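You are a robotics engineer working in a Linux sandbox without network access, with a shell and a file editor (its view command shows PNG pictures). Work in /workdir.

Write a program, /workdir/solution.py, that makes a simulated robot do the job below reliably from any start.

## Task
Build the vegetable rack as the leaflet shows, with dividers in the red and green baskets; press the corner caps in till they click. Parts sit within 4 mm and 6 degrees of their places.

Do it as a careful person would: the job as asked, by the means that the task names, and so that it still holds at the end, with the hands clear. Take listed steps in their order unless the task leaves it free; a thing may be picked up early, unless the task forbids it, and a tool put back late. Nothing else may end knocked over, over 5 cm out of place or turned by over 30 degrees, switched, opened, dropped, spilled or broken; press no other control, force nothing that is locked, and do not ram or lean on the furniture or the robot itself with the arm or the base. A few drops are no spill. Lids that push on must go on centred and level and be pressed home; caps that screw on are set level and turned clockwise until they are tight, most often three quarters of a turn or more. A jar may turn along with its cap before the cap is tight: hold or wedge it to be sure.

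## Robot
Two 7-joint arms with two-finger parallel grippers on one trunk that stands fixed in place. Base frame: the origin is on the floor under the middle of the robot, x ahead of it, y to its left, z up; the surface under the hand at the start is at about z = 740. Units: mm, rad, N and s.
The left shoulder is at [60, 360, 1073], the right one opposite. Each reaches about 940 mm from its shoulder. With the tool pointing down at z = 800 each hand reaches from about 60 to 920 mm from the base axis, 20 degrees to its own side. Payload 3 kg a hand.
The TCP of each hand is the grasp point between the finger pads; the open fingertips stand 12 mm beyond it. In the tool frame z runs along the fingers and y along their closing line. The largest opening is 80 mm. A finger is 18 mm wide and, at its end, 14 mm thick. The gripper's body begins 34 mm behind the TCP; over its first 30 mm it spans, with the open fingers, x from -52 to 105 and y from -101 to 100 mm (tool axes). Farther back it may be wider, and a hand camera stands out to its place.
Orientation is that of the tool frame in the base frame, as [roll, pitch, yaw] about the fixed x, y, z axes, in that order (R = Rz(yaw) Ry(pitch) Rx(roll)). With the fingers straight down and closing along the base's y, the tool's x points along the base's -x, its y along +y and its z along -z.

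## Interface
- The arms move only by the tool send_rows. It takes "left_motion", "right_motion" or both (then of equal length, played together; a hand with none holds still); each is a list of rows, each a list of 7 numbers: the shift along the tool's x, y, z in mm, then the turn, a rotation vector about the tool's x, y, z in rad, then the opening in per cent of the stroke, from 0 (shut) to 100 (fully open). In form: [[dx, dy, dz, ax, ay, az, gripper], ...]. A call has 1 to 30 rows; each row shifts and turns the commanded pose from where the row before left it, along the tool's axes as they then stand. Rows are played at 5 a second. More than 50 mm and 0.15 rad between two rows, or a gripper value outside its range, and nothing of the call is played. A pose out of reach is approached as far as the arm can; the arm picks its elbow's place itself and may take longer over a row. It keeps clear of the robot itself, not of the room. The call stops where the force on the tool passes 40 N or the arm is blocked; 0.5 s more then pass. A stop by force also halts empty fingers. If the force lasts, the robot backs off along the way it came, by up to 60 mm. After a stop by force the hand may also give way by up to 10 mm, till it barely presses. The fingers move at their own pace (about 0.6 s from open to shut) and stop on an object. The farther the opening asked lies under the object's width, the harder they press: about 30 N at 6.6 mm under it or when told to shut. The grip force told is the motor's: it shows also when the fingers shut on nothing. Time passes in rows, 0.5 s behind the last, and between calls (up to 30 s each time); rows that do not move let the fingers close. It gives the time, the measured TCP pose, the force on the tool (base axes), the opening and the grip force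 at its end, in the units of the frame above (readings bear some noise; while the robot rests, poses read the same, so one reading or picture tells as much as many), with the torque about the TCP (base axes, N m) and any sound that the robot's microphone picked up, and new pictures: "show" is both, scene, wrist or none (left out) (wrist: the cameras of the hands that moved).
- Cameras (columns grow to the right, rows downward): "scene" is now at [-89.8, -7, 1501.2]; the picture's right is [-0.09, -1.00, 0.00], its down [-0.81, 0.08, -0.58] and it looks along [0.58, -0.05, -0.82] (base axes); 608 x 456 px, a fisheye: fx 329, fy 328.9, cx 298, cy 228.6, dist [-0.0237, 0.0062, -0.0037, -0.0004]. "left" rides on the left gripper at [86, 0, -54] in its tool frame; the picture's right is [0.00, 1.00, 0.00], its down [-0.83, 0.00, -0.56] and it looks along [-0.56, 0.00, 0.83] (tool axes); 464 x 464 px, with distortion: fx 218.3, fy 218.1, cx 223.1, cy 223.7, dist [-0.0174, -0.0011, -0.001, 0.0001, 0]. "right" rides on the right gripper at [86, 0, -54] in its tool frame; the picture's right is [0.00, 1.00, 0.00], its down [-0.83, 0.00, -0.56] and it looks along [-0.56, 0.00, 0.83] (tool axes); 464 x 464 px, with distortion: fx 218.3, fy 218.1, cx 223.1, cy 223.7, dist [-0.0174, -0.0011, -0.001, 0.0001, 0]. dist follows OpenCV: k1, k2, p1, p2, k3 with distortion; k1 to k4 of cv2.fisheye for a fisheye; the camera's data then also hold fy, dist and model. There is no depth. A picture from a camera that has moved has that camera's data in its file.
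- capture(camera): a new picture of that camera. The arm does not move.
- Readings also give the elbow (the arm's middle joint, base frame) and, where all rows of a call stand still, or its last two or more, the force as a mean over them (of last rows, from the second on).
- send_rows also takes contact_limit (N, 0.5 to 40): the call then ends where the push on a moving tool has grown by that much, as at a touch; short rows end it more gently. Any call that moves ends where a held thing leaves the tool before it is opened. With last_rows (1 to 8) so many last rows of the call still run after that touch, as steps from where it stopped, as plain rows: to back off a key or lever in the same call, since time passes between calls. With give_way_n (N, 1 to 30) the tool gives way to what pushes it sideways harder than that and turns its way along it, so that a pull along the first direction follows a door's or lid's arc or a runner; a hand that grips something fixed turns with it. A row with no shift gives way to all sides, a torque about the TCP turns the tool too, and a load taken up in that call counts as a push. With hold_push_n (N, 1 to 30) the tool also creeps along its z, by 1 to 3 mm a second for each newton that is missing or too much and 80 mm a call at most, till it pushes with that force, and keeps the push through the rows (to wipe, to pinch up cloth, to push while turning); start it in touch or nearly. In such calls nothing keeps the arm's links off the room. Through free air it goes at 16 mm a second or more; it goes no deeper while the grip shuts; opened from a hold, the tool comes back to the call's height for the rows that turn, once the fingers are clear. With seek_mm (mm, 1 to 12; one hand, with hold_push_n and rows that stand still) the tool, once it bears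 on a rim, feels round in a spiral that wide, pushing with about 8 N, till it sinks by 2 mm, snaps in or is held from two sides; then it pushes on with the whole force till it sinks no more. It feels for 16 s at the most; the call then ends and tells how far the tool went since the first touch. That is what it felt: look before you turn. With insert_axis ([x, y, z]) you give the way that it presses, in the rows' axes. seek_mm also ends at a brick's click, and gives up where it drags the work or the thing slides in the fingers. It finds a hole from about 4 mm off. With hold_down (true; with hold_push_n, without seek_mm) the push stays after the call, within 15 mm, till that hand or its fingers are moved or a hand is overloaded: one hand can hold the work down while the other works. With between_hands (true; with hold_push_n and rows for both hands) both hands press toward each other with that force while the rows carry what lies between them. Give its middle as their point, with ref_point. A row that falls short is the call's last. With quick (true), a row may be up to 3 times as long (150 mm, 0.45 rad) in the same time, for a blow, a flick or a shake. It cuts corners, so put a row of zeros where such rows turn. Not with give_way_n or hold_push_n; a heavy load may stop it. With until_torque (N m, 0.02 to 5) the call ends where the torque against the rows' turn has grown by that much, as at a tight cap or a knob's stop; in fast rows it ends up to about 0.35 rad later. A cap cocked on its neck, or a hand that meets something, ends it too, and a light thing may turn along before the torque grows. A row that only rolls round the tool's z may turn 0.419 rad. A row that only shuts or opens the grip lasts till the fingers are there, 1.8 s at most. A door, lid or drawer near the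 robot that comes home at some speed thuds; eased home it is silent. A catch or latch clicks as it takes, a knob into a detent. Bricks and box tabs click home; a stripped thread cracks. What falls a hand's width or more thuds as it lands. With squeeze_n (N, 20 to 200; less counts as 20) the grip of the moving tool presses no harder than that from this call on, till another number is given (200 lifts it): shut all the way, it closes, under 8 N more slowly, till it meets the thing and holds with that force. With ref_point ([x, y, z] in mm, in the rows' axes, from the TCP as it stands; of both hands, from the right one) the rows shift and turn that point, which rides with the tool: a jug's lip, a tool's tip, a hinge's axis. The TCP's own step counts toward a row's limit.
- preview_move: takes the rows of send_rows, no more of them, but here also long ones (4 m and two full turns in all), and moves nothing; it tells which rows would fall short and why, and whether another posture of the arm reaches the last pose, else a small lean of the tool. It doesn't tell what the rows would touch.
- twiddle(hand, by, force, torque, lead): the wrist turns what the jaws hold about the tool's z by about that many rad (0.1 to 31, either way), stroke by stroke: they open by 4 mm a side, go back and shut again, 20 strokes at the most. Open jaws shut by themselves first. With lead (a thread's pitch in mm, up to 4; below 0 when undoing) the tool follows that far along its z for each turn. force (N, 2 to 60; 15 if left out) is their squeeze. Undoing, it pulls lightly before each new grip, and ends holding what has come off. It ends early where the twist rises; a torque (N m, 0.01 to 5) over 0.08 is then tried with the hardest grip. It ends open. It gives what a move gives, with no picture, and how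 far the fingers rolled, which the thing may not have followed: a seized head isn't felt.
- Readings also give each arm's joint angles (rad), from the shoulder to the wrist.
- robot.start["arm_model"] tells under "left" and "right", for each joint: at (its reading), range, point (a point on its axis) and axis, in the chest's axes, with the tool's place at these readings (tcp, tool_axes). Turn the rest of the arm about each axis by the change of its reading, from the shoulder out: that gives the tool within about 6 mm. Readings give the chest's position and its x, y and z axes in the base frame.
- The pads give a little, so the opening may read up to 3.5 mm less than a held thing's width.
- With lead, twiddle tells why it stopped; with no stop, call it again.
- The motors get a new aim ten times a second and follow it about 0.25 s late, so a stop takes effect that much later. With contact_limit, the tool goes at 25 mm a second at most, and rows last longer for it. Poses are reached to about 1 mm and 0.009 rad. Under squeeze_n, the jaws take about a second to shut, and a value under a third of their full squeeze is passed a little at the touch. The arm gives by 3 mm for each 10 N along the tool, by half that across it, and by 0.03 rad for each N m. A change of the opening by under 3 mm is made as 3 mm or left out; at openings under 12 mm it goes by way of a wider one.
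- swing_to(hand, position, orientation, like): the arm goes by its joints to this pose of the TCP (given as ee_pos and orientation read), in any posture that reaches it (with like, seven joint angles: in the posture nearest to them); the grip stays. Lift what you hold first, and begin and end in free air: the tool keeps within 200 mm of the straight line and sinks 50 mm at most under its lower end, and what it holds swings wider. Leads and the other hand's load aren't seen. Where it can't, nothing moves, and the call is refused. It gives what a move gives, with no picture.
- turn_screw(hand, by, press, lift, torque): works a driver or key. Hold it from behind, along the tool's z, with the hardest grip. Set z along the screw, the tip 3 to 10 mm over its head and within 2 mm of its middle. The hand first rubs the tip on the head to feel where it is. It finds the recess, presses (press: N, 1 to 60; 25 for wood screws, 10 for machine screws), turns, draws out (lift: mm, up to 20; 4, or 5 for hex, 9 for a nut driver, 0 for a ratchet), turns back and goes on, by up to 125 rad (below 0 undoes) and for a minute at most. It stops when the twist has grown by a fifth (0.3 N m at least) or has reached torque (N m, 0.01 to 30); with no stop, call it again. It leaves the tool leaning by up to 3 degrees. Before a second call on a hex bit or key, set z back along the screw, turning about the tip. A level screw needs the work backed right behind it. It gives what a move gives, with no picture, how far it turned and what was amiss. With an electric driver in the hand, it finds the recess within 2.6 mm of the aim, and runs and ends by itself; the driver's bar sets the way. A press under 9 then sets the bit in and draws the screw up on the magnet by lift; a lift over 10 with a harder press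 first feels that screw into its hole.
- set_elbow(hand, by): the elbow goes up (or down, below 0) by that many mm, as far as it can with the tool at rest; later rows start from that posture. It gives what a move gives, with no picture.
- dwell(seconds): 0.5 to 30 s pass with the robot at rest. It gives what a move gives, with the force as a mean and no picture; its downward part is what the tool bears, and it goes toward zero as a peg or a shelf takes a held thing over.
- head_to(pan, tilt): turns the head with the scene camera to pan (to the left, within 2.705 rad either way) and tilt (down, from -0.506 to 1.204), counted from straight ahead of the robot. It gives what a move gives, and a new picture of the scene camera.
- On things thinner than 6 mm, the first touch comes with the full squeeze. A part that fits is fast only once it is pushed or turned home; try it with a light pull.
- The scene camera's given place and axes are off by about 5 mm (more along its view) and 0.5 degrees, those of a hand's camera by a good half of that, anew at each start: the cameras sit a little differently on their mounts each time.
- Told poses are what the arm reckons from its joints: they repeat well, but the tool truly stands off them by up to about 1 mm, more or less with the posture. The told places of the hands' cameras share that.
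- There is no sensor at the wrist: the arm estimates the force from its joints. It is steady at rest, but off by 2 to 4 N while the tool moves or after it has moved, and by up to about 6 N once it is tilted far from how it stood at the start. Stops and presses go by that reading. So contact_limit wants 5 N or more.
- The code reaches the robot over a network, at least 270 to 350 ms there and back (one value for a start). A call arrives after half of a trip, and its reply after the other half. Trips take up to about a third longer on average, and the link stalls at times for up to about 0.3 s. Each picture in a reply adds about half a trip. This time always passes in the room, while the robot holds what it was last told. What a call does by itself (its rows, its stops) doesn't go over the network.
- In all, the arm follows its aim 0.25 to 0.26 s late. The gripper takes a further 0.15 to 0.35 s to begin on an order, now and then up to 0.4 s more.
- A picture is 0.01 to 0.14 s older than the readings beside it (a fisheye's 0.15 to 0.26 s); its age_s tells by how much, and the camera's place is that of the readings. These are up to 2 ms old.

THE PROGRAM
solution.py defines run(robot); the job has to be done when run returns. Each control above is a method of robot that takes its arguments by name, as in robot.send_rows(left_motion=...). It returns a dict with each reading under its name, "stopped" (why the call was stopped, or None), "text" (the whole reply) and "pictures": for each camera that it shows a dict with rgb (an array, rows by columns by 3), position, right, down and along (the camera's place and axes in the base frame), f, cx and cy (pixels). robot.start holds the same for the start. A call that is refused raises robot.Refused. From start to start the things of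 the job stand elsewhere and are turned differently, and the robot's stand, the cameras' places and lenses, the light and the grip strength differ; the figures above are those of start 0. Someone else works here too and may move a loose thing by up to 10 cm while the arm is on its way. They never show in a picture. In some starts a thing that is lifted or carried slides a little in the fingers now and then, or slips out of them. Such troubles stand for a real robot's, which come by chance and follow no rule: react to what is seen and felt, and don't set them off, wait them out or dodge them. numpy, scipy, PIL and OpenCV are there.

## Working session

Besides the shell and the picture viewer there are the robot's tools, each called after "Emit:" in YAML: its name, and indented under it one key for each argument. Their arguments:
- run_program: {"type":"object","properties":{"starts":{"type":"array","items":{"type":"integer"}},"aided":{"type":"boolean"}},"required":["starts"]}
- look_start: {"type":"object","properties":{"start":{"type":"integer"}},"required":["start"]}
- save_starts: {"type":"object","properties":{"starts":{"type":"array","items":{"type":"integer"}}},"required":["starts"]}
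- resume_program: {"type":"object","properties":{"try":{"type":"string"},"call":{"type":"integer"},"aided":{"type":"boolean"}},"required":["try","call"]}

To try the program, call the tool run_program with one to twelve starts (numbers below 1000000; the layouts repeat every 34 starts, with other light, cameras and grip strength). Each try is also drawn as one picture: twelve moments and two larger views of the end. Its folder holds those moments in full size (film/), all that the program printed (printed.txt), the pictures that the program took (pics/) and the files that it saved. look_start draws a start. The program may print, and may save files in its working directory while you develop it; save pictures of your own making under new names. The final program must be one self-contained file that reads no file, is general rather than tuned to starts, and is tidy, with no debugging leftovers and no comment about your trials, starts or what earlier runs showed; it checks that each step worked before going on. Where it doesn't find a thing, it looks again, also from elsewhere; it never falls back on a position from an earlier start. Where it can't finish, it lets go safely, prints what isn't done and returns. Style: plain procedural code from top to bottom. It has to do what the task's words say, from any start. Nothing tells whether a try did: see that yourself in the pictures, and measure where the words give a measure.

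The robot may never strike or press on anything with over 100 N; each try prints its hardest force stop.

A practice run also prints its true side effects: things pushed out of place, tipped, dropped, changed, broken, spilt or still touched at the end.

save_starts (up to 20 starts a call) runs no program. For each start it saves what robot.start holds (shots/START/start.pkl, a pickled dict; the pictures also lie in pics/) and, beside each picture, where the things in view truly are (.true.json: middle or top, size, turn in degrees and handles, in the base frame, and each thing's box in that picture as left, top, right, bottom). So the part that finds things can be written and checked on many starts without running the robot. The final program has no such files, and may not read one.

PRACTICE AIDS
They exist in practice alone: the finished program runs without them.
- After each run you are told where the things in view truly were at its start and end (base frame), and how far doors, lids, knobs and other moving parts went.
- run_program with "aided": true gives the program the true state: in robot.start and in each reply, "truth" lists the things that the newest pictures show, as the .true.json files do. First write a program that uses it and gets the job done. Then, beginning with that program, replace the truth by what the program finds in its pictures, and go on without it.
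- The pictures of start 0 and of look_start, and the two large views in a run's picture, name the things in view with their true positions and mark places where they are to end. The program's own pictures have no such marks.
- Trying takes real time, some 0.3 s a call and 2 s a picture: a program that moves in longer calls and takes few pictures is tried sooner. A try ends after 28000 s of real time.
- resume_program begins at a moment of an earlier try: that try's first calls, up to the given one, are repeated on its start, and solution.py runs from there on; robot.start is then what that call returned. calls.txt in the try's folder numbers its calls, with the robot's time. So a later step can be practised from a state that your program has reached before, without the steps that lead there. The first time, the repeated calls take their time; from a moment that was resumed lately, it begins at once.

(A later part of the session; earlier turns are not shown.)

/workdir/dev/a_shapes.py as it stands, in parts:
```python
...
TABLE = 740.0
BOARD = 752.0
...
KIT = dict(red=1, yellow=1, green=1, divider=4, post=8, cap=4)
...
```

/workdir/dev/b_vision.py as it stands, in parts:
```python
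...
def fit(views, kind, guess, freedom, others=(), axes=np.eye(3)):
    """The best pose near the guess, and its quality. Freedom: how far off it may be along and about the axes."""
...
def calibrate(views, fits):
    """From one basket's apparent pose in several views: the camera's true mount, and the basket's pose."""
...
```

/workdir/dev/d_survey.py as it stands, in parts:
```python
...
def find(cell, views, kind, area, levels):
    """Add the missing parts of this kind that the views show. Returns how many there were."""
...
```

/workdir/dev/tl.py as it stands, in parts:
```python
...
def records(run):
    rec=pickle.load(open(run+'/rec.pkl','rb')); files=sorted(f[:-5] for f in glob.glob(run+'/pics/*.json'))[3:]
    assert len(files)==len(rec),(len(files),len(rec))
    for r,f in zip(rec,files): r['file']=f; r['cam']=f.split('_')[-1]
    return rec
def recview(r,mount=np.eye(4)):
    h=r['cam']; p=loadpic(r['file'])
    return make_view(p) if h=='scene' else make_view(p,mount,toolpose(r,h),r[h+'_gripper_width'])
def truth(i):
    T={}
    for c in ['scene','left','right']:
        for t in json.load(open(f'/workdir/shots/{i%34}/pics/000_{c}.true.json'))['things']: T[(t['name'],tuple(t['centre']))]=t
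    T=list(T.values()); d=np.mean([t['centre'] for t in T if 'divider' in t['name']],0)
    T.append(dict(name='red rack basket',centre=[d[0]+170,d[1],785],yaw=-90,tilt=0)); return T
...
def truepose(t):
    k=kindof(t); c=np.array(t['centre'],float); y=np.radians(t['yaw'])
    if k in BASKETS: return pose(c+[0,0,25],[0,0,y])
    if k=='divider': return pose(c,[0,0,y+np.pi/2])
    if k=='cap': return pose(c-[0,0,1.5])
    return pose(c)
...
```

View /workdir/v/a.png

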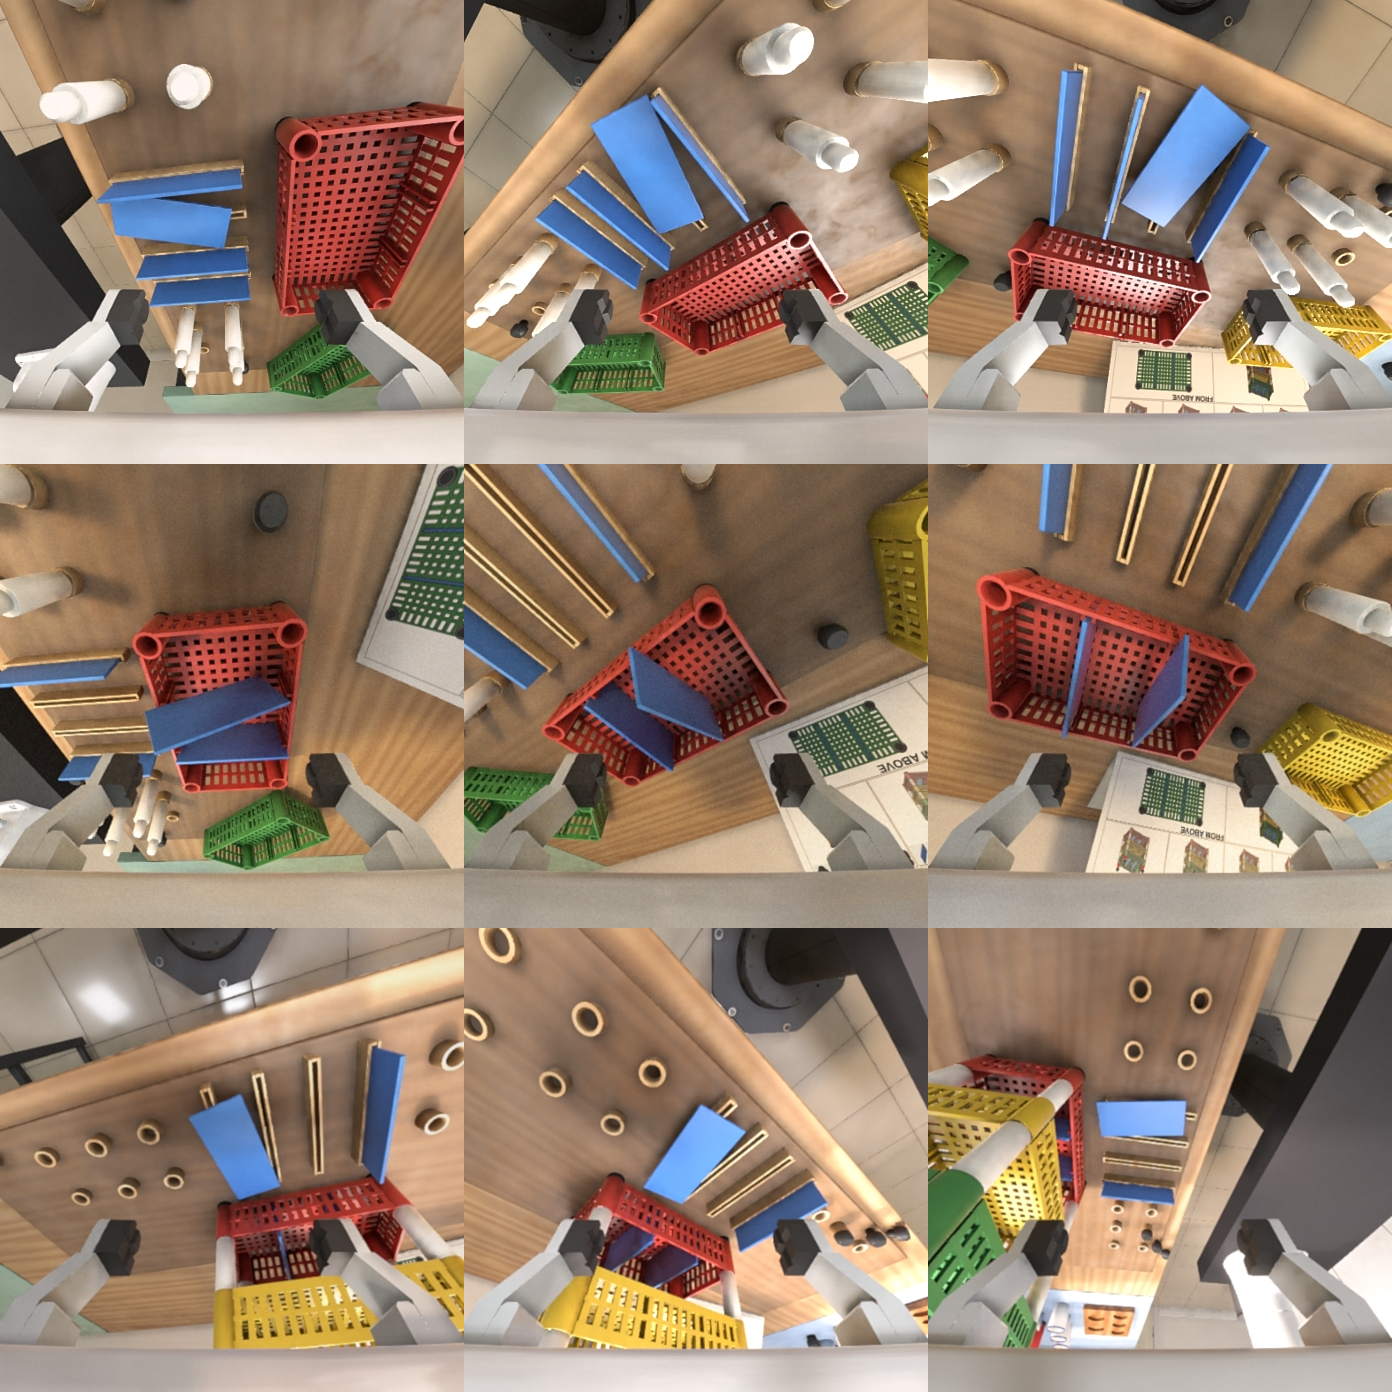

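```bash
cd /workdir/dev && cat > t19.py <<'E'
from tp import *
import sys,resource,tp
tp.log=lambda *a: print(*a) if a[1]=='cap' else None
run=sys.argv[1]; R=records(run); V=[recview(r) for r in R[1:13]]
rss=lambda: resource.getrusage(resource.RUSAGE_SELF).ru_maxrss//1024
T=truth(int(run.split('start')[1]))[-1]; red=dict(kind='red',pose=truepose(T)); views=[]
for h in(0,6):
    fits=[fit([v],'red',red['pose'],[15,15,6,.015,.015,.04])[0] for v in V[h:h+3]]; m,_=calibrate(V[h:h+3],fits)
    views+=[dict(v,camera=v['camera']@m) for v in V[h:h+6]]
cell=dict(parts=[red]); x,y=red['pose'][:2,3]; print('cal',rss())
for kind in KIT:
    t=time.time(); find(cell,views,kind,(200,x+150,y-480,y+480),[BOARD,TABLE] if kind=='cap' else [BOARD]); print(kind,rss(),round(time.time()-t,1))
E
timeout 500 python3 t19.py ../runs/012_start50; free -m; ls ../runs/012_start50; tail -3 ../runs/012_start50/calls.txt
```

```text
cal 352
red 352 0.0
yellow 352 4.9
green 373 4.4
divider 373 6.1
post 377 3.8
FIND cap 0.79 [ 547.55 -146.97  763.84] 1.0 True True
FIND cap 0.73 [395.01 353.43 763.98] 1.0 True True
FIND cap 0.72 [255.6  320.33 752.03] 1.0 True True
FIND cap 0.64 [ 249.06 -174.77  752.46] 0.0 True True
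FIND cap 0.53 [ 588.44 -400.15  764.51] 0.0 True False
cap 422 8.3
               total        used        free      shared  buff/cache   available
Mem:            3984         368        3352          13         486        3616
Swap:              0           0           0
calls.txt
film
film.png
log.txt
pics
printed.txt
rec.pkl
solution.py
26 74.5 s capture
27 76.1 s send_rows
28 76.4 s capture
```

```bash
cd /workdir && sed -n 30,40p runs/012_start48/calls.txt; cat > solution.py <<'E'
def run(robot):
    def go(rows, **k):
        r = robot.send_rows(left_motion=rows, **k); print(r['time'], r['left_ee_pos'], r['left_gripper_width'], r['left_finger_force'], r['stopped']); return r
    go([[1.1, -0.2, 21, 0, 0, 0, 30]])
    go([[0, 0, 5, 0, 0, 0, 30]] * 8, contact_limit=9)
    go([[0, 0, 0, 0, 0, 0, 0]])
    go([[0, 0, -40, 0, 0, 0, 0]] * 2 + [[-34, 0, -10, 0, 0, 0, 0]] * 5 + [[0, 0, 0, 0, 0, 0, 0]] * 5)
    r = go([[34, 0, 0, 0, 0, 0, 0]] * 5, show='wrist')
    print([t for t in r['truth'] if 'divider' in t['name']][:2])
E
```

```text
30 85.4 s preview_move
31 86.2 s preview_move
32 92.1 s send_rows
33 92.9 s capture
34 95.5 s send_rows
35 98.1 s send_rows
36 99.9 s send_rows
37 101.9 s send_rows
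38 106.0 s send_rows
39 106.7 s capture
40 110.1 s send_rows
```

Emit:
resume_program:
  try: "012_start48"
  call: 33
  aided: true

```text
start 48: the program ran to its end; ended at 103 s after 5 calls; force stops 0; side effects: vrack divider1 is still touched; picture: runs/013_start48/film.png
truly, at the start (base frame, mm): yellow rack basket middle [595.0, 357.0, 777.0], turned -83.0 degrees; green rack basket middle [607.0, -312.0, 777.0], turned 58.0 degrees; rack post middle [435.0, 170.0, 800.0], turned -90.0 degrees; rack post middle [435.0, 235.0, 800.0], turned -90.0 degrees; rack post middle [365.0, 170.0, 800.0], turned -90.0 degrees; rack post middle [365.0, 235.0, 800.0], turned -90.0 degrees; rack post middle [435.0, -130.0, 800.0], turned -90.0 degrees; rack post middle [435.0, -195.0, 800.0], turned -90.0 degrees; rack post middle [365.0, -130.0, 800.0], turned -90.0 degrees; rack post middle [365.0, -195.0, 800.0], turned -90.0 degrees; basket divider middle [400.0, 95.0, 780.0], turned -90.0 degrees; basket divider middle [400.0, 45.0, 780.0], turned -90.0 degrees; basket divider middle [400.0, -5.0, 780.0], turned -90.0 degrees; basket divider middle [400.0, -55.0, 780.0], turned -90.0 degrees; corner cap middle [340.0, 275.0, 765.0], turned 174.0 degrees; corner cap middle [305.0, 322.0, 753.0], turned -131.0 degrees
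truly, at the end (base frame, mm): yellow rack basket middle [595.0, 357.0, 777.0], turned -83.0 degrees; green rack basket middle [607.0, -312.0, 777.0], turned 58.0 degrees; rack post middle [435.0, 170.0, 800.0], turned -90.0 degrees; rack post middle [435.0, 235.0, 800.0], turned -90.0 degrees; rack post middle [365.0, 170.0, 800.0], turned -90.0 degrees; rack post middle [365.0, 235.0, 800.0], turned -90.0 degrees; rack post middle [435.0, -130.0, 800.0], turned -90.0 degrees; rack post middle [435.0, -195.0, 800.0], turned -90.0 degrees; rack post middle [365.0, -130.0, 800.0], turned -90.0 degrees; rack post middle [365.0, -195.0, 800.0], turned -90.0 degrees; basket divider middle [400.0, 95.0, 780.0], turned -90.0 degrees; basket divider middle [400.0, 46.0, 890.0], turned -90.0 degrees; basket divider middle [400.0, -5.0, 780.0], turned -90.0 degrees; basket divider middle [400.0, -55.0, 780.0], turned -90.0 degrees; corner cap middle [340.0, 275.0, 765.0], turned 174.0 degrees; corner cap middle [305.0, 322.0, 753.0], turned -131.0 degrees
94.1 [401.4, 44.9, 828.1] 23.8 0.0 None
96.5 [401.5, 45.1, 788.5] 23.8 0.1 None
98.0 [401.5, 45.0, 788.7] 3.5 24.8 None
101.2 [571.5, 45.5, 917.8] 3.2 25.1 None
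103.0 [401.6, 45.9, 918.2] 3.2 24.9 None
[{'name': 'basket divider', 'centre': [400.0, 95.0, 780.0], 'size': [4.0, 127.0, 56.0], 'yaw': -90.0, 'tilt': 0, 'foot_top_z': [752.0, 808.0]}, {'name': 'basket divider', 'centre': [400.0, 46.0, 890.0], 'size': [4.0, 127.0, 56.0], 'yaw': -90.0, 'tilt': 1, 'foot_top_z': [861.0, 920.0]}]
```

```bash
cd /workdir/dev && ls -la && cat b.sh && cat a_shapes.py
```

```text
total 228
drwxr-xr-x 2 agent agent  4096 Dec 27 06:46 .
drwxr-xr-x 9 agent agent  4096 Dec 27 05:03 ..
-rw-r--r-- 1 agent agent  7993 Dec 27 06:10 a_shapes.py
-rwxr-xr-x 1 agent agent   113 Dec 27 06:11 b.sh
-rw-r--r-- 1 agent agent 17076 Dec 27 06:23 b_vision.py
-rw-r--r-- 1 agent agent  9106 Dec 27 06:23 c_arms.py
-rw-r--r-- 1 agent agent  1436 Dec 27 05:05 cam.py
-rw-r--r-- 1 agent agent  5433 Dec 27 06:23 d_survey.py
-rw-r--r-- 1 agent agent  1182 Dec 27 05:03 e1.py
-rw-r--r-- 1 agent agent  1242 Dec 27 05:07 e2.py
-rw-r--r-- 1 agent agent  2873 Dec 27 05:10 e3.py
-rw-r--r-- 1 agent agent   971 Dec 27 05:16 e4.py
-rw-r--r-- 1 agent agent  4899 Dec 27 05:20 e5.py
-rw-r--r-- 1 agent agent  6259 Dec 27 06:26 e_plan.py
-rw-r--r-- 1 agent agent  9076 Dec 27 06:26 f_job.py
-rw-r--r-- 1 agent agent  1563 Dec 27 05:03 lib0.py
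-rw-r--r-- 1 agent agent  2562 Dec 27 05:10 lib1.py
-rwxr-xr-x 1 agent agent   107 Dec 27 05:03 mk.sh
-rw-r--r-- 1 agent agent   455 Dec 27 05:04 mont.py
-rw-r--r-- 1 agent agent  2125 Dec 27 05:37 mounts.pkl
-rw-r--r-- 1 agent agent   375 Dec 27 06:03 o1.txt
-rw-r--r-- 1 agent agent  3673 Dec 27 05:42 o2.txt
-rw-r--r-- 1 agent agent  1342 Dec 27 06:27 sm.py
-rw-r--r-- 1 agent agent   477 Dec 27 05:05 t1.py
-rw-r--r-- 1 agent agent  1177 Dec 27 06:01 t10.py
-rw-r--r-- 1 agent agent   469 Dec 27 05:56 t11.py
-rw-r--r-- 1 agent agent  1385 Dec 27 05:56 t12.py
-rw-r--r-- 1 agent agent   934 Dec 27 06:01 t13.py
-rw-r--r-- 1 agent agent   618 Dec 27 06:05 t14.py
-rw-r--r-- 1 agent agent  1578 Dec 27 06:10 t15.py
-rw-r--r-- 1 agent agent   654 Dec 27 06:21 t16.py
-rw-r--r-- 1 agent agent   829 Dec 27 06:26 t17.py
-rw-r--r-- 1 agent agent   732 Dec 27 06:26 t18.py
-rw-r--r-- 1 agent agent   736 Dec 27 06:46 t19.py
-rw-r--r-- 1 agent agent  3986 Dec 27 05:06 t2.py
-rw-r--r-- 1 agent agent  1900 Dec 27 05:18 t3.py
-rw-r--r-- 1 agent agent   980 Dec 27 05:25 t4.py
-rw-r--r-- 1 agent agent   676 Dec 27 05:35 t5.py
-rw-r--r-- 1 agent agent   496 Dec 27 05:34 t6.py
-rw-r--r-- 1 agent agent   383 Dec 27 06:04 t7.py
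-rw-r--r-- 1 agent agent  1679 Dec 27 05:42 t8.py
-rw-r--r-- 1 agent agent  1447 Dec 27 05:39 t9.py
-rw-r--r-- 1 agent agent  2618 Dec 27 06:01 tl.py
-rw-r--r-- 1 agent agent  1355 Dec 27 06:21 tp.py
-rw-r--r-- 1 agent agent  2039 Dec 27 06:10 z_debug.py
#!/bin/bash
cd /workdir/dev; ./mk.sh a_shapes.py b_vision.py c_arms.py d_survey.py e_plan.py f_job.py z_debug.py
"""Build the vegetable rack: dividers, posts, baskets and caps in the leaflet's order.

Poses are 4x4 matrices in the base frame (mm, rad). Every part is found by matching a
model of its edges to the pictures, and looked at again before it is gripped, while it
is held over its place, and after it has been let go.
"""
import itertools
import re

import cv2
import numpy as np
from scipy.ndimage import maximum_filter1d
from scipy.optimize import least_squares
from scipy.spatial.transform import Rotation

# ---------------------------------------------------------------- the kit's measures

TABLE = 740.0
BOARD = 752.0
HOLDER_TOP = 772.0
RING_TOP = 770.0
RED_RIM = 810.0
RACK_TOP = 1047.0
BASKET_HEIGHT = 50.0
BASKET_FLOOR = 46.0
WALL = (111.2, 66.2)
SOCKETS = [(sx * 103.0, sy * 58.0) for sx in (-1, 1) for sy in (-1, 1)]
SLOTS = (-36.3, 36.3)
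POST_BODY = 60.0
DIVIDER_HALF = (63.5, 2.0, 28.0)
POST_PROFILE = [(0, -48), (5, -48), (7.4, -44), (7.4, -30), (11, -30),
                (11, 30), (7.4, 30), (7.4, 44), (5, 48), (0, 48)]
CAP_PROFILE = [(0, -12), (4.8, -12), (7, -8.5), (7, 0), (12.5, 0), (12.5, 10), (9.7, 15), (0, 15)]
BASKETS = ("red", "yellow", "green")
KIT = dict(red=1, yellow=1, green=1, divider=4, post=8, cap=4)
NAMES = {kind: kind + " basket" * (kind in BASKETS) for kind in KIT}

X, Y, Z = np.eye(3)


# ---------------------------------------------------------------- poses

def pose(position=(0, 0, 0), turn=(0, 0, 0)):
    T = np.eye(4)
    T[:3, :3] = Rotation.from_rotvec(np.array(turn, float)).as_matrix()
    T[:3, 3] = position
    return T


def inverse(T):
    out = np.eye(4)
    out[:3, :3] = T[:3, :3].T
    out[:3, 3] = -T[:3, 3] @ T[:3, :3]
    return out


def apply(T, points):
    return np.asarray(points, float) @ T[:3, :3].T + T[:3, 3]


def shifted(T, by):
    return pose(by) @ T


def turn_of(T):
    return Rotation.from_matrix(T[:3, :3]).as_rotvec()


def unit(v):
    return v / np.maximum(np.linalg.norm(v, axis=-1, keepdims=True), 1e-9)


def distance(A, B):
    return np.linalg.norm(A[:3, 3] - B[:3, 3])


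def heading(T):
    return np.arctan2(T[1, 0], T[0, 0])


def grid(*axes):
    return np.array(list(itertools.product(*axes)), float)


def span(reach, step):
    count = int(round(reach / step))
    return np.arange(-count, count + 1) * step


def box(x0, x1, y0, y1, z0, z1):
    return np.sort(np.array([[x0, y0, z0], [x1, y1, z1]], float), axis=0)


def box_points(corners, step):
    """Points on the faces of a box."""
    points = grid(*[np.linspace(a, b, int((b - a) / step) + 2) for a, b in corners.T])
    return points[np.isclose(points[:, None], corners).any(axis=(1, 2))]


# ---------------------------------------------------------------- shapes
# An edge sample is (point, normal of one face, normal of the other, is it on the outline).
# It shows where just one of its faces looks at the camera; a crease always shows.

def crease(point, face, outward):
    return point, face + 0.01 * outward, -face + 0.01 * outward, False


def lathe_edges(profile, centre=(0, 0, 0), facets=32, step=6.0):
    profile = np.array(profile, float)
    runs = np.diff(profile, axis=0)
    slopes = unit(runs[:, ::-1] * [1, -1])
    edges = []
    for angle in np.arange(facets) * 2 * np.pi / facets:
        out, left, right = [np.array([np.cos(angle + d), np.sin(angle + d), 0])
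                            for d in (0, np.pi / facets, -np.pi / facets)]
        for k, (run, (nr, nz)) in enumerate(zip(runs, slopes)):
            count = int(np.ceil(abs(run[1]) / step))
            for r, z in profile[k] + run * (np.arange(count)[:, None] + 0.5) / max(count, 1):
                edges.append((centre + r * out + z * Z, nr * left + nz * Z, nr * right + nz * Z, True))
            if k and runs[k - 1, 0] * run[1] > runs[k - 1, 1] * run[0]:
                (r, z), (pr, pz) = profile[k], slopes[k - 1]
                edges.append((centre + r * out + z * Z, pr * out + pz * Z, nr * out + nz * Z, True))
    return edges


def circle_creases(radius, centre, inward=False, count=24):
    outs = [np.array([np.cos(a), np.sin(a), 0]) for a in np.arange(count) * 2 * np.pi / count]
    return [crease(centre + radius * out, Z, -out if inward else out) for out in outs]


def make_shape(edges, boxes, cloud):
    points, first, second, outline = (np.array(column) for column in zip(*edges))
    return dict(points=points, first=first, second=second, outline=outline, boxes=np.array(boxes),
                cloud=np.unique(np.round(cloud), axis=0), radius=np.linalg.norm(points, axis=1).max())


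def lathe_shape(profile, creases=()):
    boxes = [box(-0.7 * r0, 0.7 * r0, -0.7 * r0, 0.7 * r0, z0, z1)
             for (r0, z0), (r1, z1) in zip(profile, profile[1:]) if r0 == r1]
    cloud = [edge[0] for edge in lathe_edges(profile, facets=12, step=8.0)]
    return make_shape(lathe_edges(profile) + list(creases), boxes, cloud)


def divider_shape():
    half = np.array(DIVIDER_HALF)
    edges = []
    for along, a, b in ((0, 1, 2), (2, 0, 1), (1, 2, 0)):
        stations = span(half[along] - 4, 5.0) if along != 1 else span(0.8, 0.4)
        for sa, sb, s in grid((-1, 1), (-1, 1), stations):
            na, nb = sa * np.eye(3)[a], sb * np.eye(3)[b]
            point = s * np.eye(3)[along] + (half[a] - 0.1) * na + (half[b] - 0.1) * nb
            edges.append((point, na, nb, True))
            if along == 1:
                edges += [crease(point, na, nb)] * 2
    solid = np.array([-half, half])
    return make_shape(edges, [solid * [0.99, 0.8, 0.98]], box_points(solid, 8.0))


def basket_shape():
    """The origin is in the middle of the rim, x runs along the long walls."""
    low = -BASKET_HEIGHT
    edges, boxes = [], [box(-110, 110, -65, 65, low + 0.5, -BASKET_FLOOR - 0.5)]
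    for x, y in SOCKETS:
        centre = np.array([x, y, 0])
        tube = lathe_edges([(0, low), (12, low), (12, 0), (0, 0)], centre, step=12.0)
        edges += [edge for edge in tube if ((edge[0] - centre)[:2] * np.sign([x, y])).max() > 9]
        edges += circle_creases(8.9, centre, inward=True) + circle_creases(11.9, centre)
        boxes.append(box(x - 8.4, x + 8.4, y - 8.4, y + 8.4, low + 0.5, -1))
    for s in (-1, 1):
        for out, along, middle, reach in ((s * X, Y, WALL[0], 42), (s * Y, X, WALL[1], 84)):
            for station in span(reach, 7.0):
                top = middle * out + station * along
                edges += [(top + 1.7 * out, Z, out, True), (top + 1.7 * out + low * Z, -Z, out, True),
                          crease(top + 1.7 * out, Z, out), crease(top - 1.7 * out, Z, -out)]
            ends = [(middle + d) * out + d * (reach + 6) * along for d in (-1, 1)]
            boxes.append(np.sort([ends[0] + (low + 0.5) * Z, ends[1] - Z], axis=0))
    for i, j in grid(range(-7, 8), range(-3, 4)):
        for side in (X, -X, Y, -Y):
            edges.append((np.array([12 * i, 12.57 * j, -BASKET_FLOOR]) + side * [2.9, 3.1, 0], Z, -side, False))
    cloud = [box_points(solid, 9.0) for solid in boxes] + [[edge[0] for edge in edges if not edge[3]]]
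    return make_shape(edges, boxes, np.vstack(cloud))


SHAPES = dict.fromkeys(BASKETS, basket_shape())
SHAPES["post"] = lathe_shape(POST_PROFILE, circle_creases(11, 30 * Z))
SHAPES["cap"] = lathe_shape(CAP_PROFILE, circle_creases(9.7, 15 * Z, count=40))
SHAPES["divider"] = divider_shape()


def finger_boxes(width):
    gap = width / 2
    tiers = ((9, 0, 14, -8, 12), (10, 8, 22, -20, -8), (11, 13, 29, -34, -20))
    return [box(-half, half, s * (gap + inner), s * (gap + outer), z0, z1)
            for half, inner, outer, z0, z1 in tiers for s in (-1, 1)]


HOLDERS = dict(post=box(-11, 11, -11, 11, -48, -31), divider=box(-67, 67, -6, 6, -28, -8))
HAND_BOXES = [box(-18, 18, -101, 101, -100, -34), box(-24, 24, -101, 101, -100, -44),
              box(-53, 70, -18, 18, -95, -62), box(-53, -24, -18, 18, -90, -44),
              box(68, 106, -18, 18, -85, -46), box(-45, 45, -45, 45, -290, -80),
              box(-75, 45, -75, 75, -155, -105)]
```

```bash
cd /workdir/dev && cat b_vision.py
```

```text
# ---------------------------------------------------------------- pictures

# Weights on log red, green and blue that set a kind off from its surroundings,
# and the step in that sum which counts as a clear outline.
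CONTRAST = dict(red=((1, -1, 0), 0.3), yellow=((0, 1, -1), 0.25), green=((-1, 1, 0), 0.25),
                divider=((-1, 0, 1), 0.4), post=((-0.5, 0, 1), 0.22), cap=((-1, 0, 0.7), 0.26),
                wood=((1, 0, -1), 0.3))


def make_view(picture, mount=np.eye(4), tool=None, width=0.0):
    """A picture with its camera's pose; for a hand's camera, also which pixels the hand hides."""
    camera = np.eye(4)
    axes = np.column_stack([picture["right"], picture["down"], picture["along"]])
    camera[:3, :3] = Rotation.from_matrix(axes).as_matrix()
    camera[:3, 3] = picture["position"]
    rgb = picture["rgb"].astype(np.float32)
    if tool is not None:
        hand_grey = np.median(rgb[-35:-8, 100:-100], axis=(0, 1)) + 10
        rgb *= np.clip(hand_grey.mean() / hand_grey, 0.87, 1.15)
    view = dict(rgb=rgb, log=np.log(rgb + 10), camera=camera @ mount, tool=tool, layers={},
                f=np.array([picture["f"], picture["fy"]]), centre=np.array([picture["cx"], picture["cy"]]),
                dist=np.array(picture["dist"], float), fisheye=picture["model"] == "fisheye")
    clear = np.zeros(rgb.shape[:2], np.uint8)
    clear[3:-3, 3:-3] = 1
    if tool is not None:
        for solid in finger_boxes(width):
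            corners = project(view, apply(tool, grid(*solid.T)))
            cv2.fillConvexPoly(clear, cv2.convexHull(np.round(corners).astype(np.int32)), 0)
        clear[int(project(view, apply(tool, [17, 0, -34]))[1]):] = 0
    view["clear"] = cv2.erode(clear, np.ones((5, 5), np.uint8)).astype(np.float32)
    return view


def project(view, points):
    x, y, z = np.moveaxis(apply(inverse(view["camera"]), points), -1, 0)
    k = view["dist"]
    if view["fisheye"]:
        r = np.hypot(x, y) + 1e-9
        angle = np.arctan2(r, z)
        scale = angle * np.polyval([k[3], k[2], k[1], k[0], 1], angle ** 2) / r
        u, v = x * scale, y * scale
    else:
        z = np.maximum(z, 0.4 * np.hypot(x, y) + 1e-6)
        x, y = x / z, y / z
        r2 = x * x + y * y
        scale = np.polyval([k[4], k[1], k[0], 1], r2)
        u = x * scale + 2 * k[2] * x * y + k[3] * (r2 + 2 * x * x)
        v = y * scale + 2 * k[3] * x * y + k[2] * (r2 + 2 * y * y)
    return np.stack([u, v], axis=-1) * view["f"] + view["centre"]


def sample(image, pixels):
    """The image's values at these pixels, zero outside it."""
    flat = pixels.reshape(-1, 2).astype(np.float32)
    padded = np.resize(flat, (len(flat) // 1000 + 1, 1000, 2))
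    values = cv2.remap(image, padded, None, cv2.INTER_LINEAR)
    return values.reshape(-1, *image.shape[2:])[:len(flat)].reshape(pixels.shape[:-1] + image.shape[2:])


def layers(view, kind):
    """For one kind: its contrast channel, the pixels that have its colour, and those that may be its body."""
    if kind not in view["layers"]:
        smooth = cv2.GaussianBlur(view["rgb"], (0, 0), 0.7)
        hue, sat, value = np.moveaxis(cv2.cvtColor(smooth / 255, cv2.COLOR_RGB2HSV), -1, 0)
        wood = (hue > 16) & (hue < 42) & (sat > 0.2) & (value > 0.15)
        wood_hue, wood_value = (np.median(hue[wood]), np.median(value[wood])) if wood.sum() > 500 else (30, 0.5)
        red, green, blue = np.moveaxis(np.log(smooth + 10), -1, 0)
        grey = (abs(green - (red + blue) / 2) < 0.13) & (abs(red - blue) < 0.28)
        mask = dict(red=((hue < 13) | (hue > 340)) & (sat > 0.3),
                    yellow=(hue > wood_hue + 7) & (hue < 75) & (sat > 0.3),
                    green=(hue > 85) & (hue < 160) & (sat > 0.27),
                    divider=(hue > 195) & (hue < 255) & (sat > 0.2),
                    post=grey & (value > 0.6 * wood_value), wood=wood,
                    cap=grey & (value < 1.1 * wood_value) | (value < 0.45 * wood_value) & (sat < 0.6))[kind]
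        weights, step = CONTRAST[kind]
        channel, mask = view["log"] @ np.float32(weights) / step, mask.astype(np.float32)
        body = mask
        if kind in BASKETS:
            body = cv2.morphologyEx(mask, cv2.MORPH_CLOSE, np.ones((7, 7)))
        elif kind in ("post", "cap"):
            size = int(40 * view["f"][0] / max(view["camera"][2, 3] - RED_RIM, 60))
            blurred = cv2.GaussianBlur(channel, (0, 0), size / 25)
            body = mask * (cv2.morphologyEx(blurred, cv2.MORPH_TOPHAT, np.ones((size, size))) > 0.55)
        view["layers"][kind] = channel, mask, body
    return view["layers"][kind]


# ---------------------------------------------------------------- matching shapes to pictures

def contours(view, kind, poses, chosen):
    """Of the chosen edge samples, those that show at each pose: pose number, sample, point, normal."""
    shape = SHAPES[kind]
    points, first, second = shape["points"][chosen], shape["first"][chosen], shape["second"][chosen]
    eyes = np.einsum("kji,kj->ki", poses[:, :3, :3], view["camera"][:3, 3] - poses[:, :3, 3])
    a = (points * first).sum(1) - eyes @ first.T
    b = (points * second).sum(1) - eyes @ second.T
    k, i = np.nonzero(a * b < 0)
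    normals = unit(first[i] * abs(b[k, i])[:, None] + second[i] * abs(a[k, i])[:, None])
    turns, origins = poses[k, :3, :3], poses[k, :3, 3]
    points, normals = np.einsum("kij,kj->ki", turns, points[i]) + origins, np.einsum("kij,kj->ki", turns, normals)
    bare = (kind not in HOLDERS) | (origins[:, 2] < HOLDER_TOP) | (points[:, 2] > HOLDER_TOP)
    return k[bare], chosen[i[bare]], points[bare], normals[bare]


def hidden(view, points, kind, T, grow, behind=0.0):
    """Which points a part at T hides from the camera; with behind, also those that it stands behind."""
    local = inverse(T)
    start = apply(local, points)[:, None]
    way = apply(local, view["camera"][:3, 3]) - start + 1e-9
    boxes = SHAPES[kind]["boxes"]
    a, b = (boxes[:, 0] - grow - start) / way, (boxes[:, 1] + grow - start) / way
    enter, leave = np.minimum(a, b).max(-1), np.maximum(a, b).min(-1)
    return ((enter < leave) & (leave > -behind) & (enter < 1)).any(1)


def unhidden(view, points, others):
    """Which points lie in the picture and are hidden neither by the hand nor by the other parts."""
    shown = sample(view["clear"], project(view, points)) > 0.99
    if len(others) and shown.any():
        eye = view["camera"][:3, 3]
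        middles = np.array([other["pose"][:3, 3] for other in others]) - eye
        radii = np.array([SHAPES[other["kind"]]["radius"] for other in others]) + 3
        close = (middles ** 2).sum(1)[:, None] - (middles @ unit(points - eye).T) ** 2 < radii[:, None] ** 2
        for n in np.flatnonzero((close & shown).any(1)):
            test = close[n] & shown
            shown[test] = ~hidden(view, points[test], others[n]["kind"], others[n]["pose"], 3.0)
    return shown


def colour_step(view, kind, inner, outer):
    """How much each pair of pixels looks like the inside and the outside of this kind of part."""
    channel, mask, _ = layers(view, kind)
    step = np.clip(sample(channel, inner) - sample(channel, outer), -0.5, 1)
    return np.minimum(step, step * sample(mask, inner))


def any_step(view, kind, inner, outer):
    return np.tanh(np.linalg.norm(sample(view["log"], inner) - sample(view["log"], outer), axis=-1) / 0.3)


def shape_scores(views, kind, poses, evidence, slack, others=(), stride=1):
    """For each pose, the share of its edges that the views bear out to within slack (mm)."""
    chosen = np.flatnonzero(SHAPES[kind]["outline"] | (evidence is any_step))[::stride]
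    total, seen, drawn = np.zeros((3, len(poses)))
    for view, first in itertools.product(views, range(0, len(poses), 1500)):
        k, _, points, normals = contours(view, kind, poses[first:first + 1500], chosen)
        inner, outer = project(view, points - slack * normals), project(view, points + slack * normals)
        shown = unhidden(view, points, others) & (sample(view["clear"], outer) > 0.5)
        total += np.bincount(k + first, shown * evidence(view, kind, inner, outer), len(poses))
        seen += np.bincount(k + first, shown, len(poses))
        drawn += np.bincount(k + first, None, len(poses))
    return total / np.maximum(seen, 0.3 * drawn / len(views) + 1)


def edge_offsets(view, kind, T, window, others):
    """The shape's visible edge samples, how many pixels off the picture's edges lie, and their clarity."""
    shape = SHAPES[kind]
    _, i, points, normals = contours(view, kind, T[None], np.arange(len(shape["points"])))
    shown = unhidden(view, points, others) & ~hidden(view, points + 0.3 * normals, kind, T, 0.0)
    shown &= ~(shape["outline"][i] & hidden(view, points + normals, kind, T, 0.0, 1.0))
    i, points, normals = i[shown], points[shown], normals[shown]
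    gain = np.minimum(view["f"][0] / np.linalg.norm(points - view["camera"][:3, 3], axis=1), 1.5)
    steps = span(window + 0.75, 0.25)
    pixels = project(view, points[:, None] + normals[:, None] * (steps / gain[:, None])[..., None])
    colour, channel = sample(view["rgb"], pixels), sample(layers(view, kind)[0], pixels)
    strength = np.linalg.norm(colour[:, 6:] - colour[:, :-6], axis=2) / (colour.mean((1, 2))[:, None] + 40)
    reversed_outline = shape["outline"][i, None] & (channel[:, 6:] - channel[:, :-6] > 0.1)
    strength[reversed_outline] *= 0.3
    steps = steps[3:-3]
    peak = np.zeros_like(strength)
    peak[:, 1:-1] = strength[:, 1:-1] * (strength[:, 1:-1] >= np.maximum(strength[:, 2:], strength[:, :-2]))
    best = (peak * np.exp(-0.5 * (steps / window) ** 2)).argmax(1)
    near = np.maximum(strength - 0.7 * peak[np.arange(len(best)), best][:, None], 0) \
        * (abs(steps - steps[best][:, None]) <= 1)
    offsets = (near * steps).sum(1) / (near.sum(1) + 1e-9)
    clarity = np.clip(peak[np.arange(len(best)), best] / 0.08 - 0.6, 0, 1)
    return points, normals * gain[:, None], gain * shape["outline"][i], offsets, clarity


def varied(T, moves, axes):
    """T shifted along and turned about the given axes by each of the moves."""
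    poses = np.tile(T, (len(moves), 1, 1))
    poses[:, :3, :3] = Rotation.from_rotvec(moves[:, 3:] @ axes.T).as_matrix() @ T[:3, :3]
    poses[:, :3, 3] += moves[:, :3] @ axes.T
    return poses


def refine(views, kind, T, freedom, others, axes):
    """Fit the pose to the pictures' edges. Returns it and the share of edge samples that agree.

    A seventh unknown lets the whole outline swell a little, as blur and glare make it do.
    """
    stiffness, gone = np.append(freedom, 0.3) ** -2.0, np.zeros(7)
    for window in (3, 2.5, 2, 1.5, 1.5):
        points, normals, swell, offsets, clarity = (
            np.concatenate(column) for column in zip(*[edge_offsets(v, kind, T, window, others) for v in views]))
        rows = np.column_stack([normals @ axes, np.cross(points - T[:3, 3], normals) @ axes, swell])
        step = np.zeros(7)
        for scale in (window, window / 2, window / 3):
            weights = clarity / (1 + ((offsets - rows @ step) / scale) ** 2) ** 2 / (0.5 + window / 2) ** 2
            step = np.linalg.solve((rows.T * weights) @ rows + np.diag(stiffness),
                                   (rows.T * weights) @ offsets - gone * stiffness)
        T = varied(T, step[None, :6], axes)[0]
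        gone[:6] += step[:6]
    return T, (clarity * np.exp(-((offsets - rows @ step) / 1.2) ** 2)).sum() / max(len(offsets), 40)


def fit(views, kind, guess, freedom, others=(), axes=np.eye(3)):
    """The best pose near the guess, and its quality. Freedom: how far off it may be along and about the axes."""
    freedom = np.array(freedom, float)
    lever = np.repeat([1, SHAPES[kind]["radius"]], 3)
    cloud = apply(guess, SHAPES[kind]["cloud"][::5])
    views = sorted(views, key=lambda view: -unhidden(view, cloud, others).sum())[:4]

    def merit(result):
        move = np.array([result[0][:3, 3] - guess[:3, 3], turn_of(result[0] @ inverse(guess))]) @ axes
        return result[1] - 0.03 * np.log1p(np.sum((4 * move.ravel() / freedom) ** 2))

    best = refine(views, kind, guess, freedom / 4, others, axes)
    for evidence, step, slack in ((colour_step, 2.5, 2.0), (any_step, 1.5, 1.0)):
        moves = grid(*[span(reach, step) if reach > 2.5 else [0] for reach in freedom * lever])
        poses = varied(best[0], moves / lever, axes)
        stride = 3 if len(poses) > 3000 or kind in BASKETS else 1
        scores = shape_scores(views, kind, poses, evidence, slack, others, stride)
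        for _ in range(min(4, len(poses))):
            top = scores.argmax()
            best = max(best, refine(views, kind, poses[top], freedom / 4, others, axes), key=merit)
            scores[abs(moves - moves[top]).max(1) < 3] = -1
    return best


def calibrate(views, fits):
    """From one basket's apparent pose in several views: the camera's true mount, and the basket's pose."""
    corners = grid((-100, 100), (-60, 60), (-BASKET_HEIGHT, 0))
    level = pose([*fits[0][:2, 3], RED_RIM], heading(fits[0]) * Z)
    doubt = np.array([3, 3, 3, 0.006, 0.006, 0.006, 10, 10, 0.1, 0.0003, 0.0003, 0.1])

    def misfit(change):
        mount, basket = pose(*change[:6].reshape(2, 3)), level @ pose(*change[6:].reshape(2, 3))
        errors = [project(dict(view, camera=view["camera"] @ mount), apply(basket, corners))
                  - project(view, apply(T, corners)) for view, T in zip(views, fits)]
        return np.append(errors, change / doubt)

    change = least_squares(misfit, np.zeros(12), x_scale=doubt).x
    return pose(*change[:6].reshape(2, 3)), level @ pose(*change[6:].reshape(2, 3))


# ---------------------------------------------------------------- finding parts

def turned_round(T, period, step):
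    return [pose(turn=yaw * Z) @ T for yaw in np.arange(0, period - 1e-6, step)]


# The ways in which each kind can rest on a level surface, and points well inside its body.
RESTS = dict.fromkeys(BASKETS, [turned_round(pose(BASKET_HEIGHT * Z), np.pi, np.pi / 60)])
RESTS["red"] = [turned_round(pose((RED_RIM - BOARD) * Z), np.pi, np.pi / 60)]
RESTS["post"] = [[pose(48 * Z)], turned_round(pose(11 * Z, np.pi / 2 * Y), np.pi, np.pi / 30)]
RESTS["divider"] = [turned_round(pose(28 * Z), np.pi, np.pi / 60),
                    turned_round(pose(2 * Z, np.pi / 2 * X), np.pi, np.pi / 60)]
RESTS["cap"] = [[pose(12 * Z)], turned_round(pose(11 * Z, 1.08 * Y), 2 * np.pi, np.pi / 8),
                turned_round(pose(12.5 * Z, np.pi / 2 * Y), 2 * np.pi, np.pi / 8), [pose(15 * Z, np.pi * Y)]]
PROBES = dict.fromkeys(BASKETS, grid((-90, 90), (-45, 45), [-25]))
PROBES.update(post=grid([0], [0], (-20, 36)), divider=grid((-50, 50), [0], [15]), cap=grid([0], [0], [9]))


def on_colour(views, kind, points):
    """Which points have the kind's colour in a good share of the views that take them in, and not just in one."""
    votes, seen = np.zeros((2, len(points)))
    for view in views:
        pixels = project(view, points)
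        shown = sample(view["clear"], pixels) > 0.99
        seen += shown
        votes += shown * (sample(layers(view, kind)[2], pixels) > 0.5)
    return votes >= np.maximum(0.4 * seen, min(len(views), 2))


def detect(views, kind, area, levels, others, count):
    """The best matches for this kind resting in the area (x0, x1, y0, y1), as (pose, quality)."""
    step = 5.0 if kind in BASKETS else 3.0
    spots = grid(np.arange(*area[:2], step), np.arange(*area[2:], step), levels)
    poses = [np.empty((0, 4, 4))]
    for rests in RESTS[kind]:
        coloured = spots[on_colour(views, kind, spots + rests[0][:3, 3])]
        for rest in rests:
            kept = coloured
            for probe in apply(rest, PROBES[kind]):
                kept = kept[on_colour(views, kind, kept + probe)]
            poses.append(varied(rest, np.hstack([kept, 0 * kept]), np.eye(3)))
    poses = np.concatenate(poses)
    scores = shape_scores(views, kind, poses, colour_step, 0.7 * step, others, 3)
    found = []
    while len(poses) and scores.max() > 0.2 and len(found) < count + 2:
        near = np.linalg.norm(poses[:, :3, 3] - poses[scores.argmax(), :3, 3], axis=1) < 24
        ranked = np.flatnonzero(near)[np.argsort(-scores[near])]
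        rivals = ranked[np.sort(np.unique(poses[ranked, 2, 2:].round(1), axis=0, return_index=True)[1])[:3]]
        choices = [settle(views, kind, poses[n], step, others) for n in rivals if scores[n] > 0.7 * scores.max()]
        found.append(max(choices, key=lambda choice: choice[1]))
        scores[near] = 0
    return sorted(found, key=lambda match: -match[1])[:count]


def settle(views, kind, guess, reach, others):
    """Fit a part that rests on a level surface. The quality counts both its edges and its colour."""
    spins = kind in ("post", "cap") and abs(guess[2, 2]) > 0.99
    turn = 1e-3 if spins else min(reach, 6) / SHAPES[kind]["radius"]
    T, agreement = fit(views, kind, guess, [reach, reach, 1.5, 0.01, 0.01, turn], others)
    return T, (agreement + shape_scores(views, kind, T[None], colour_step, 2.0, others)[0]) / 2
```

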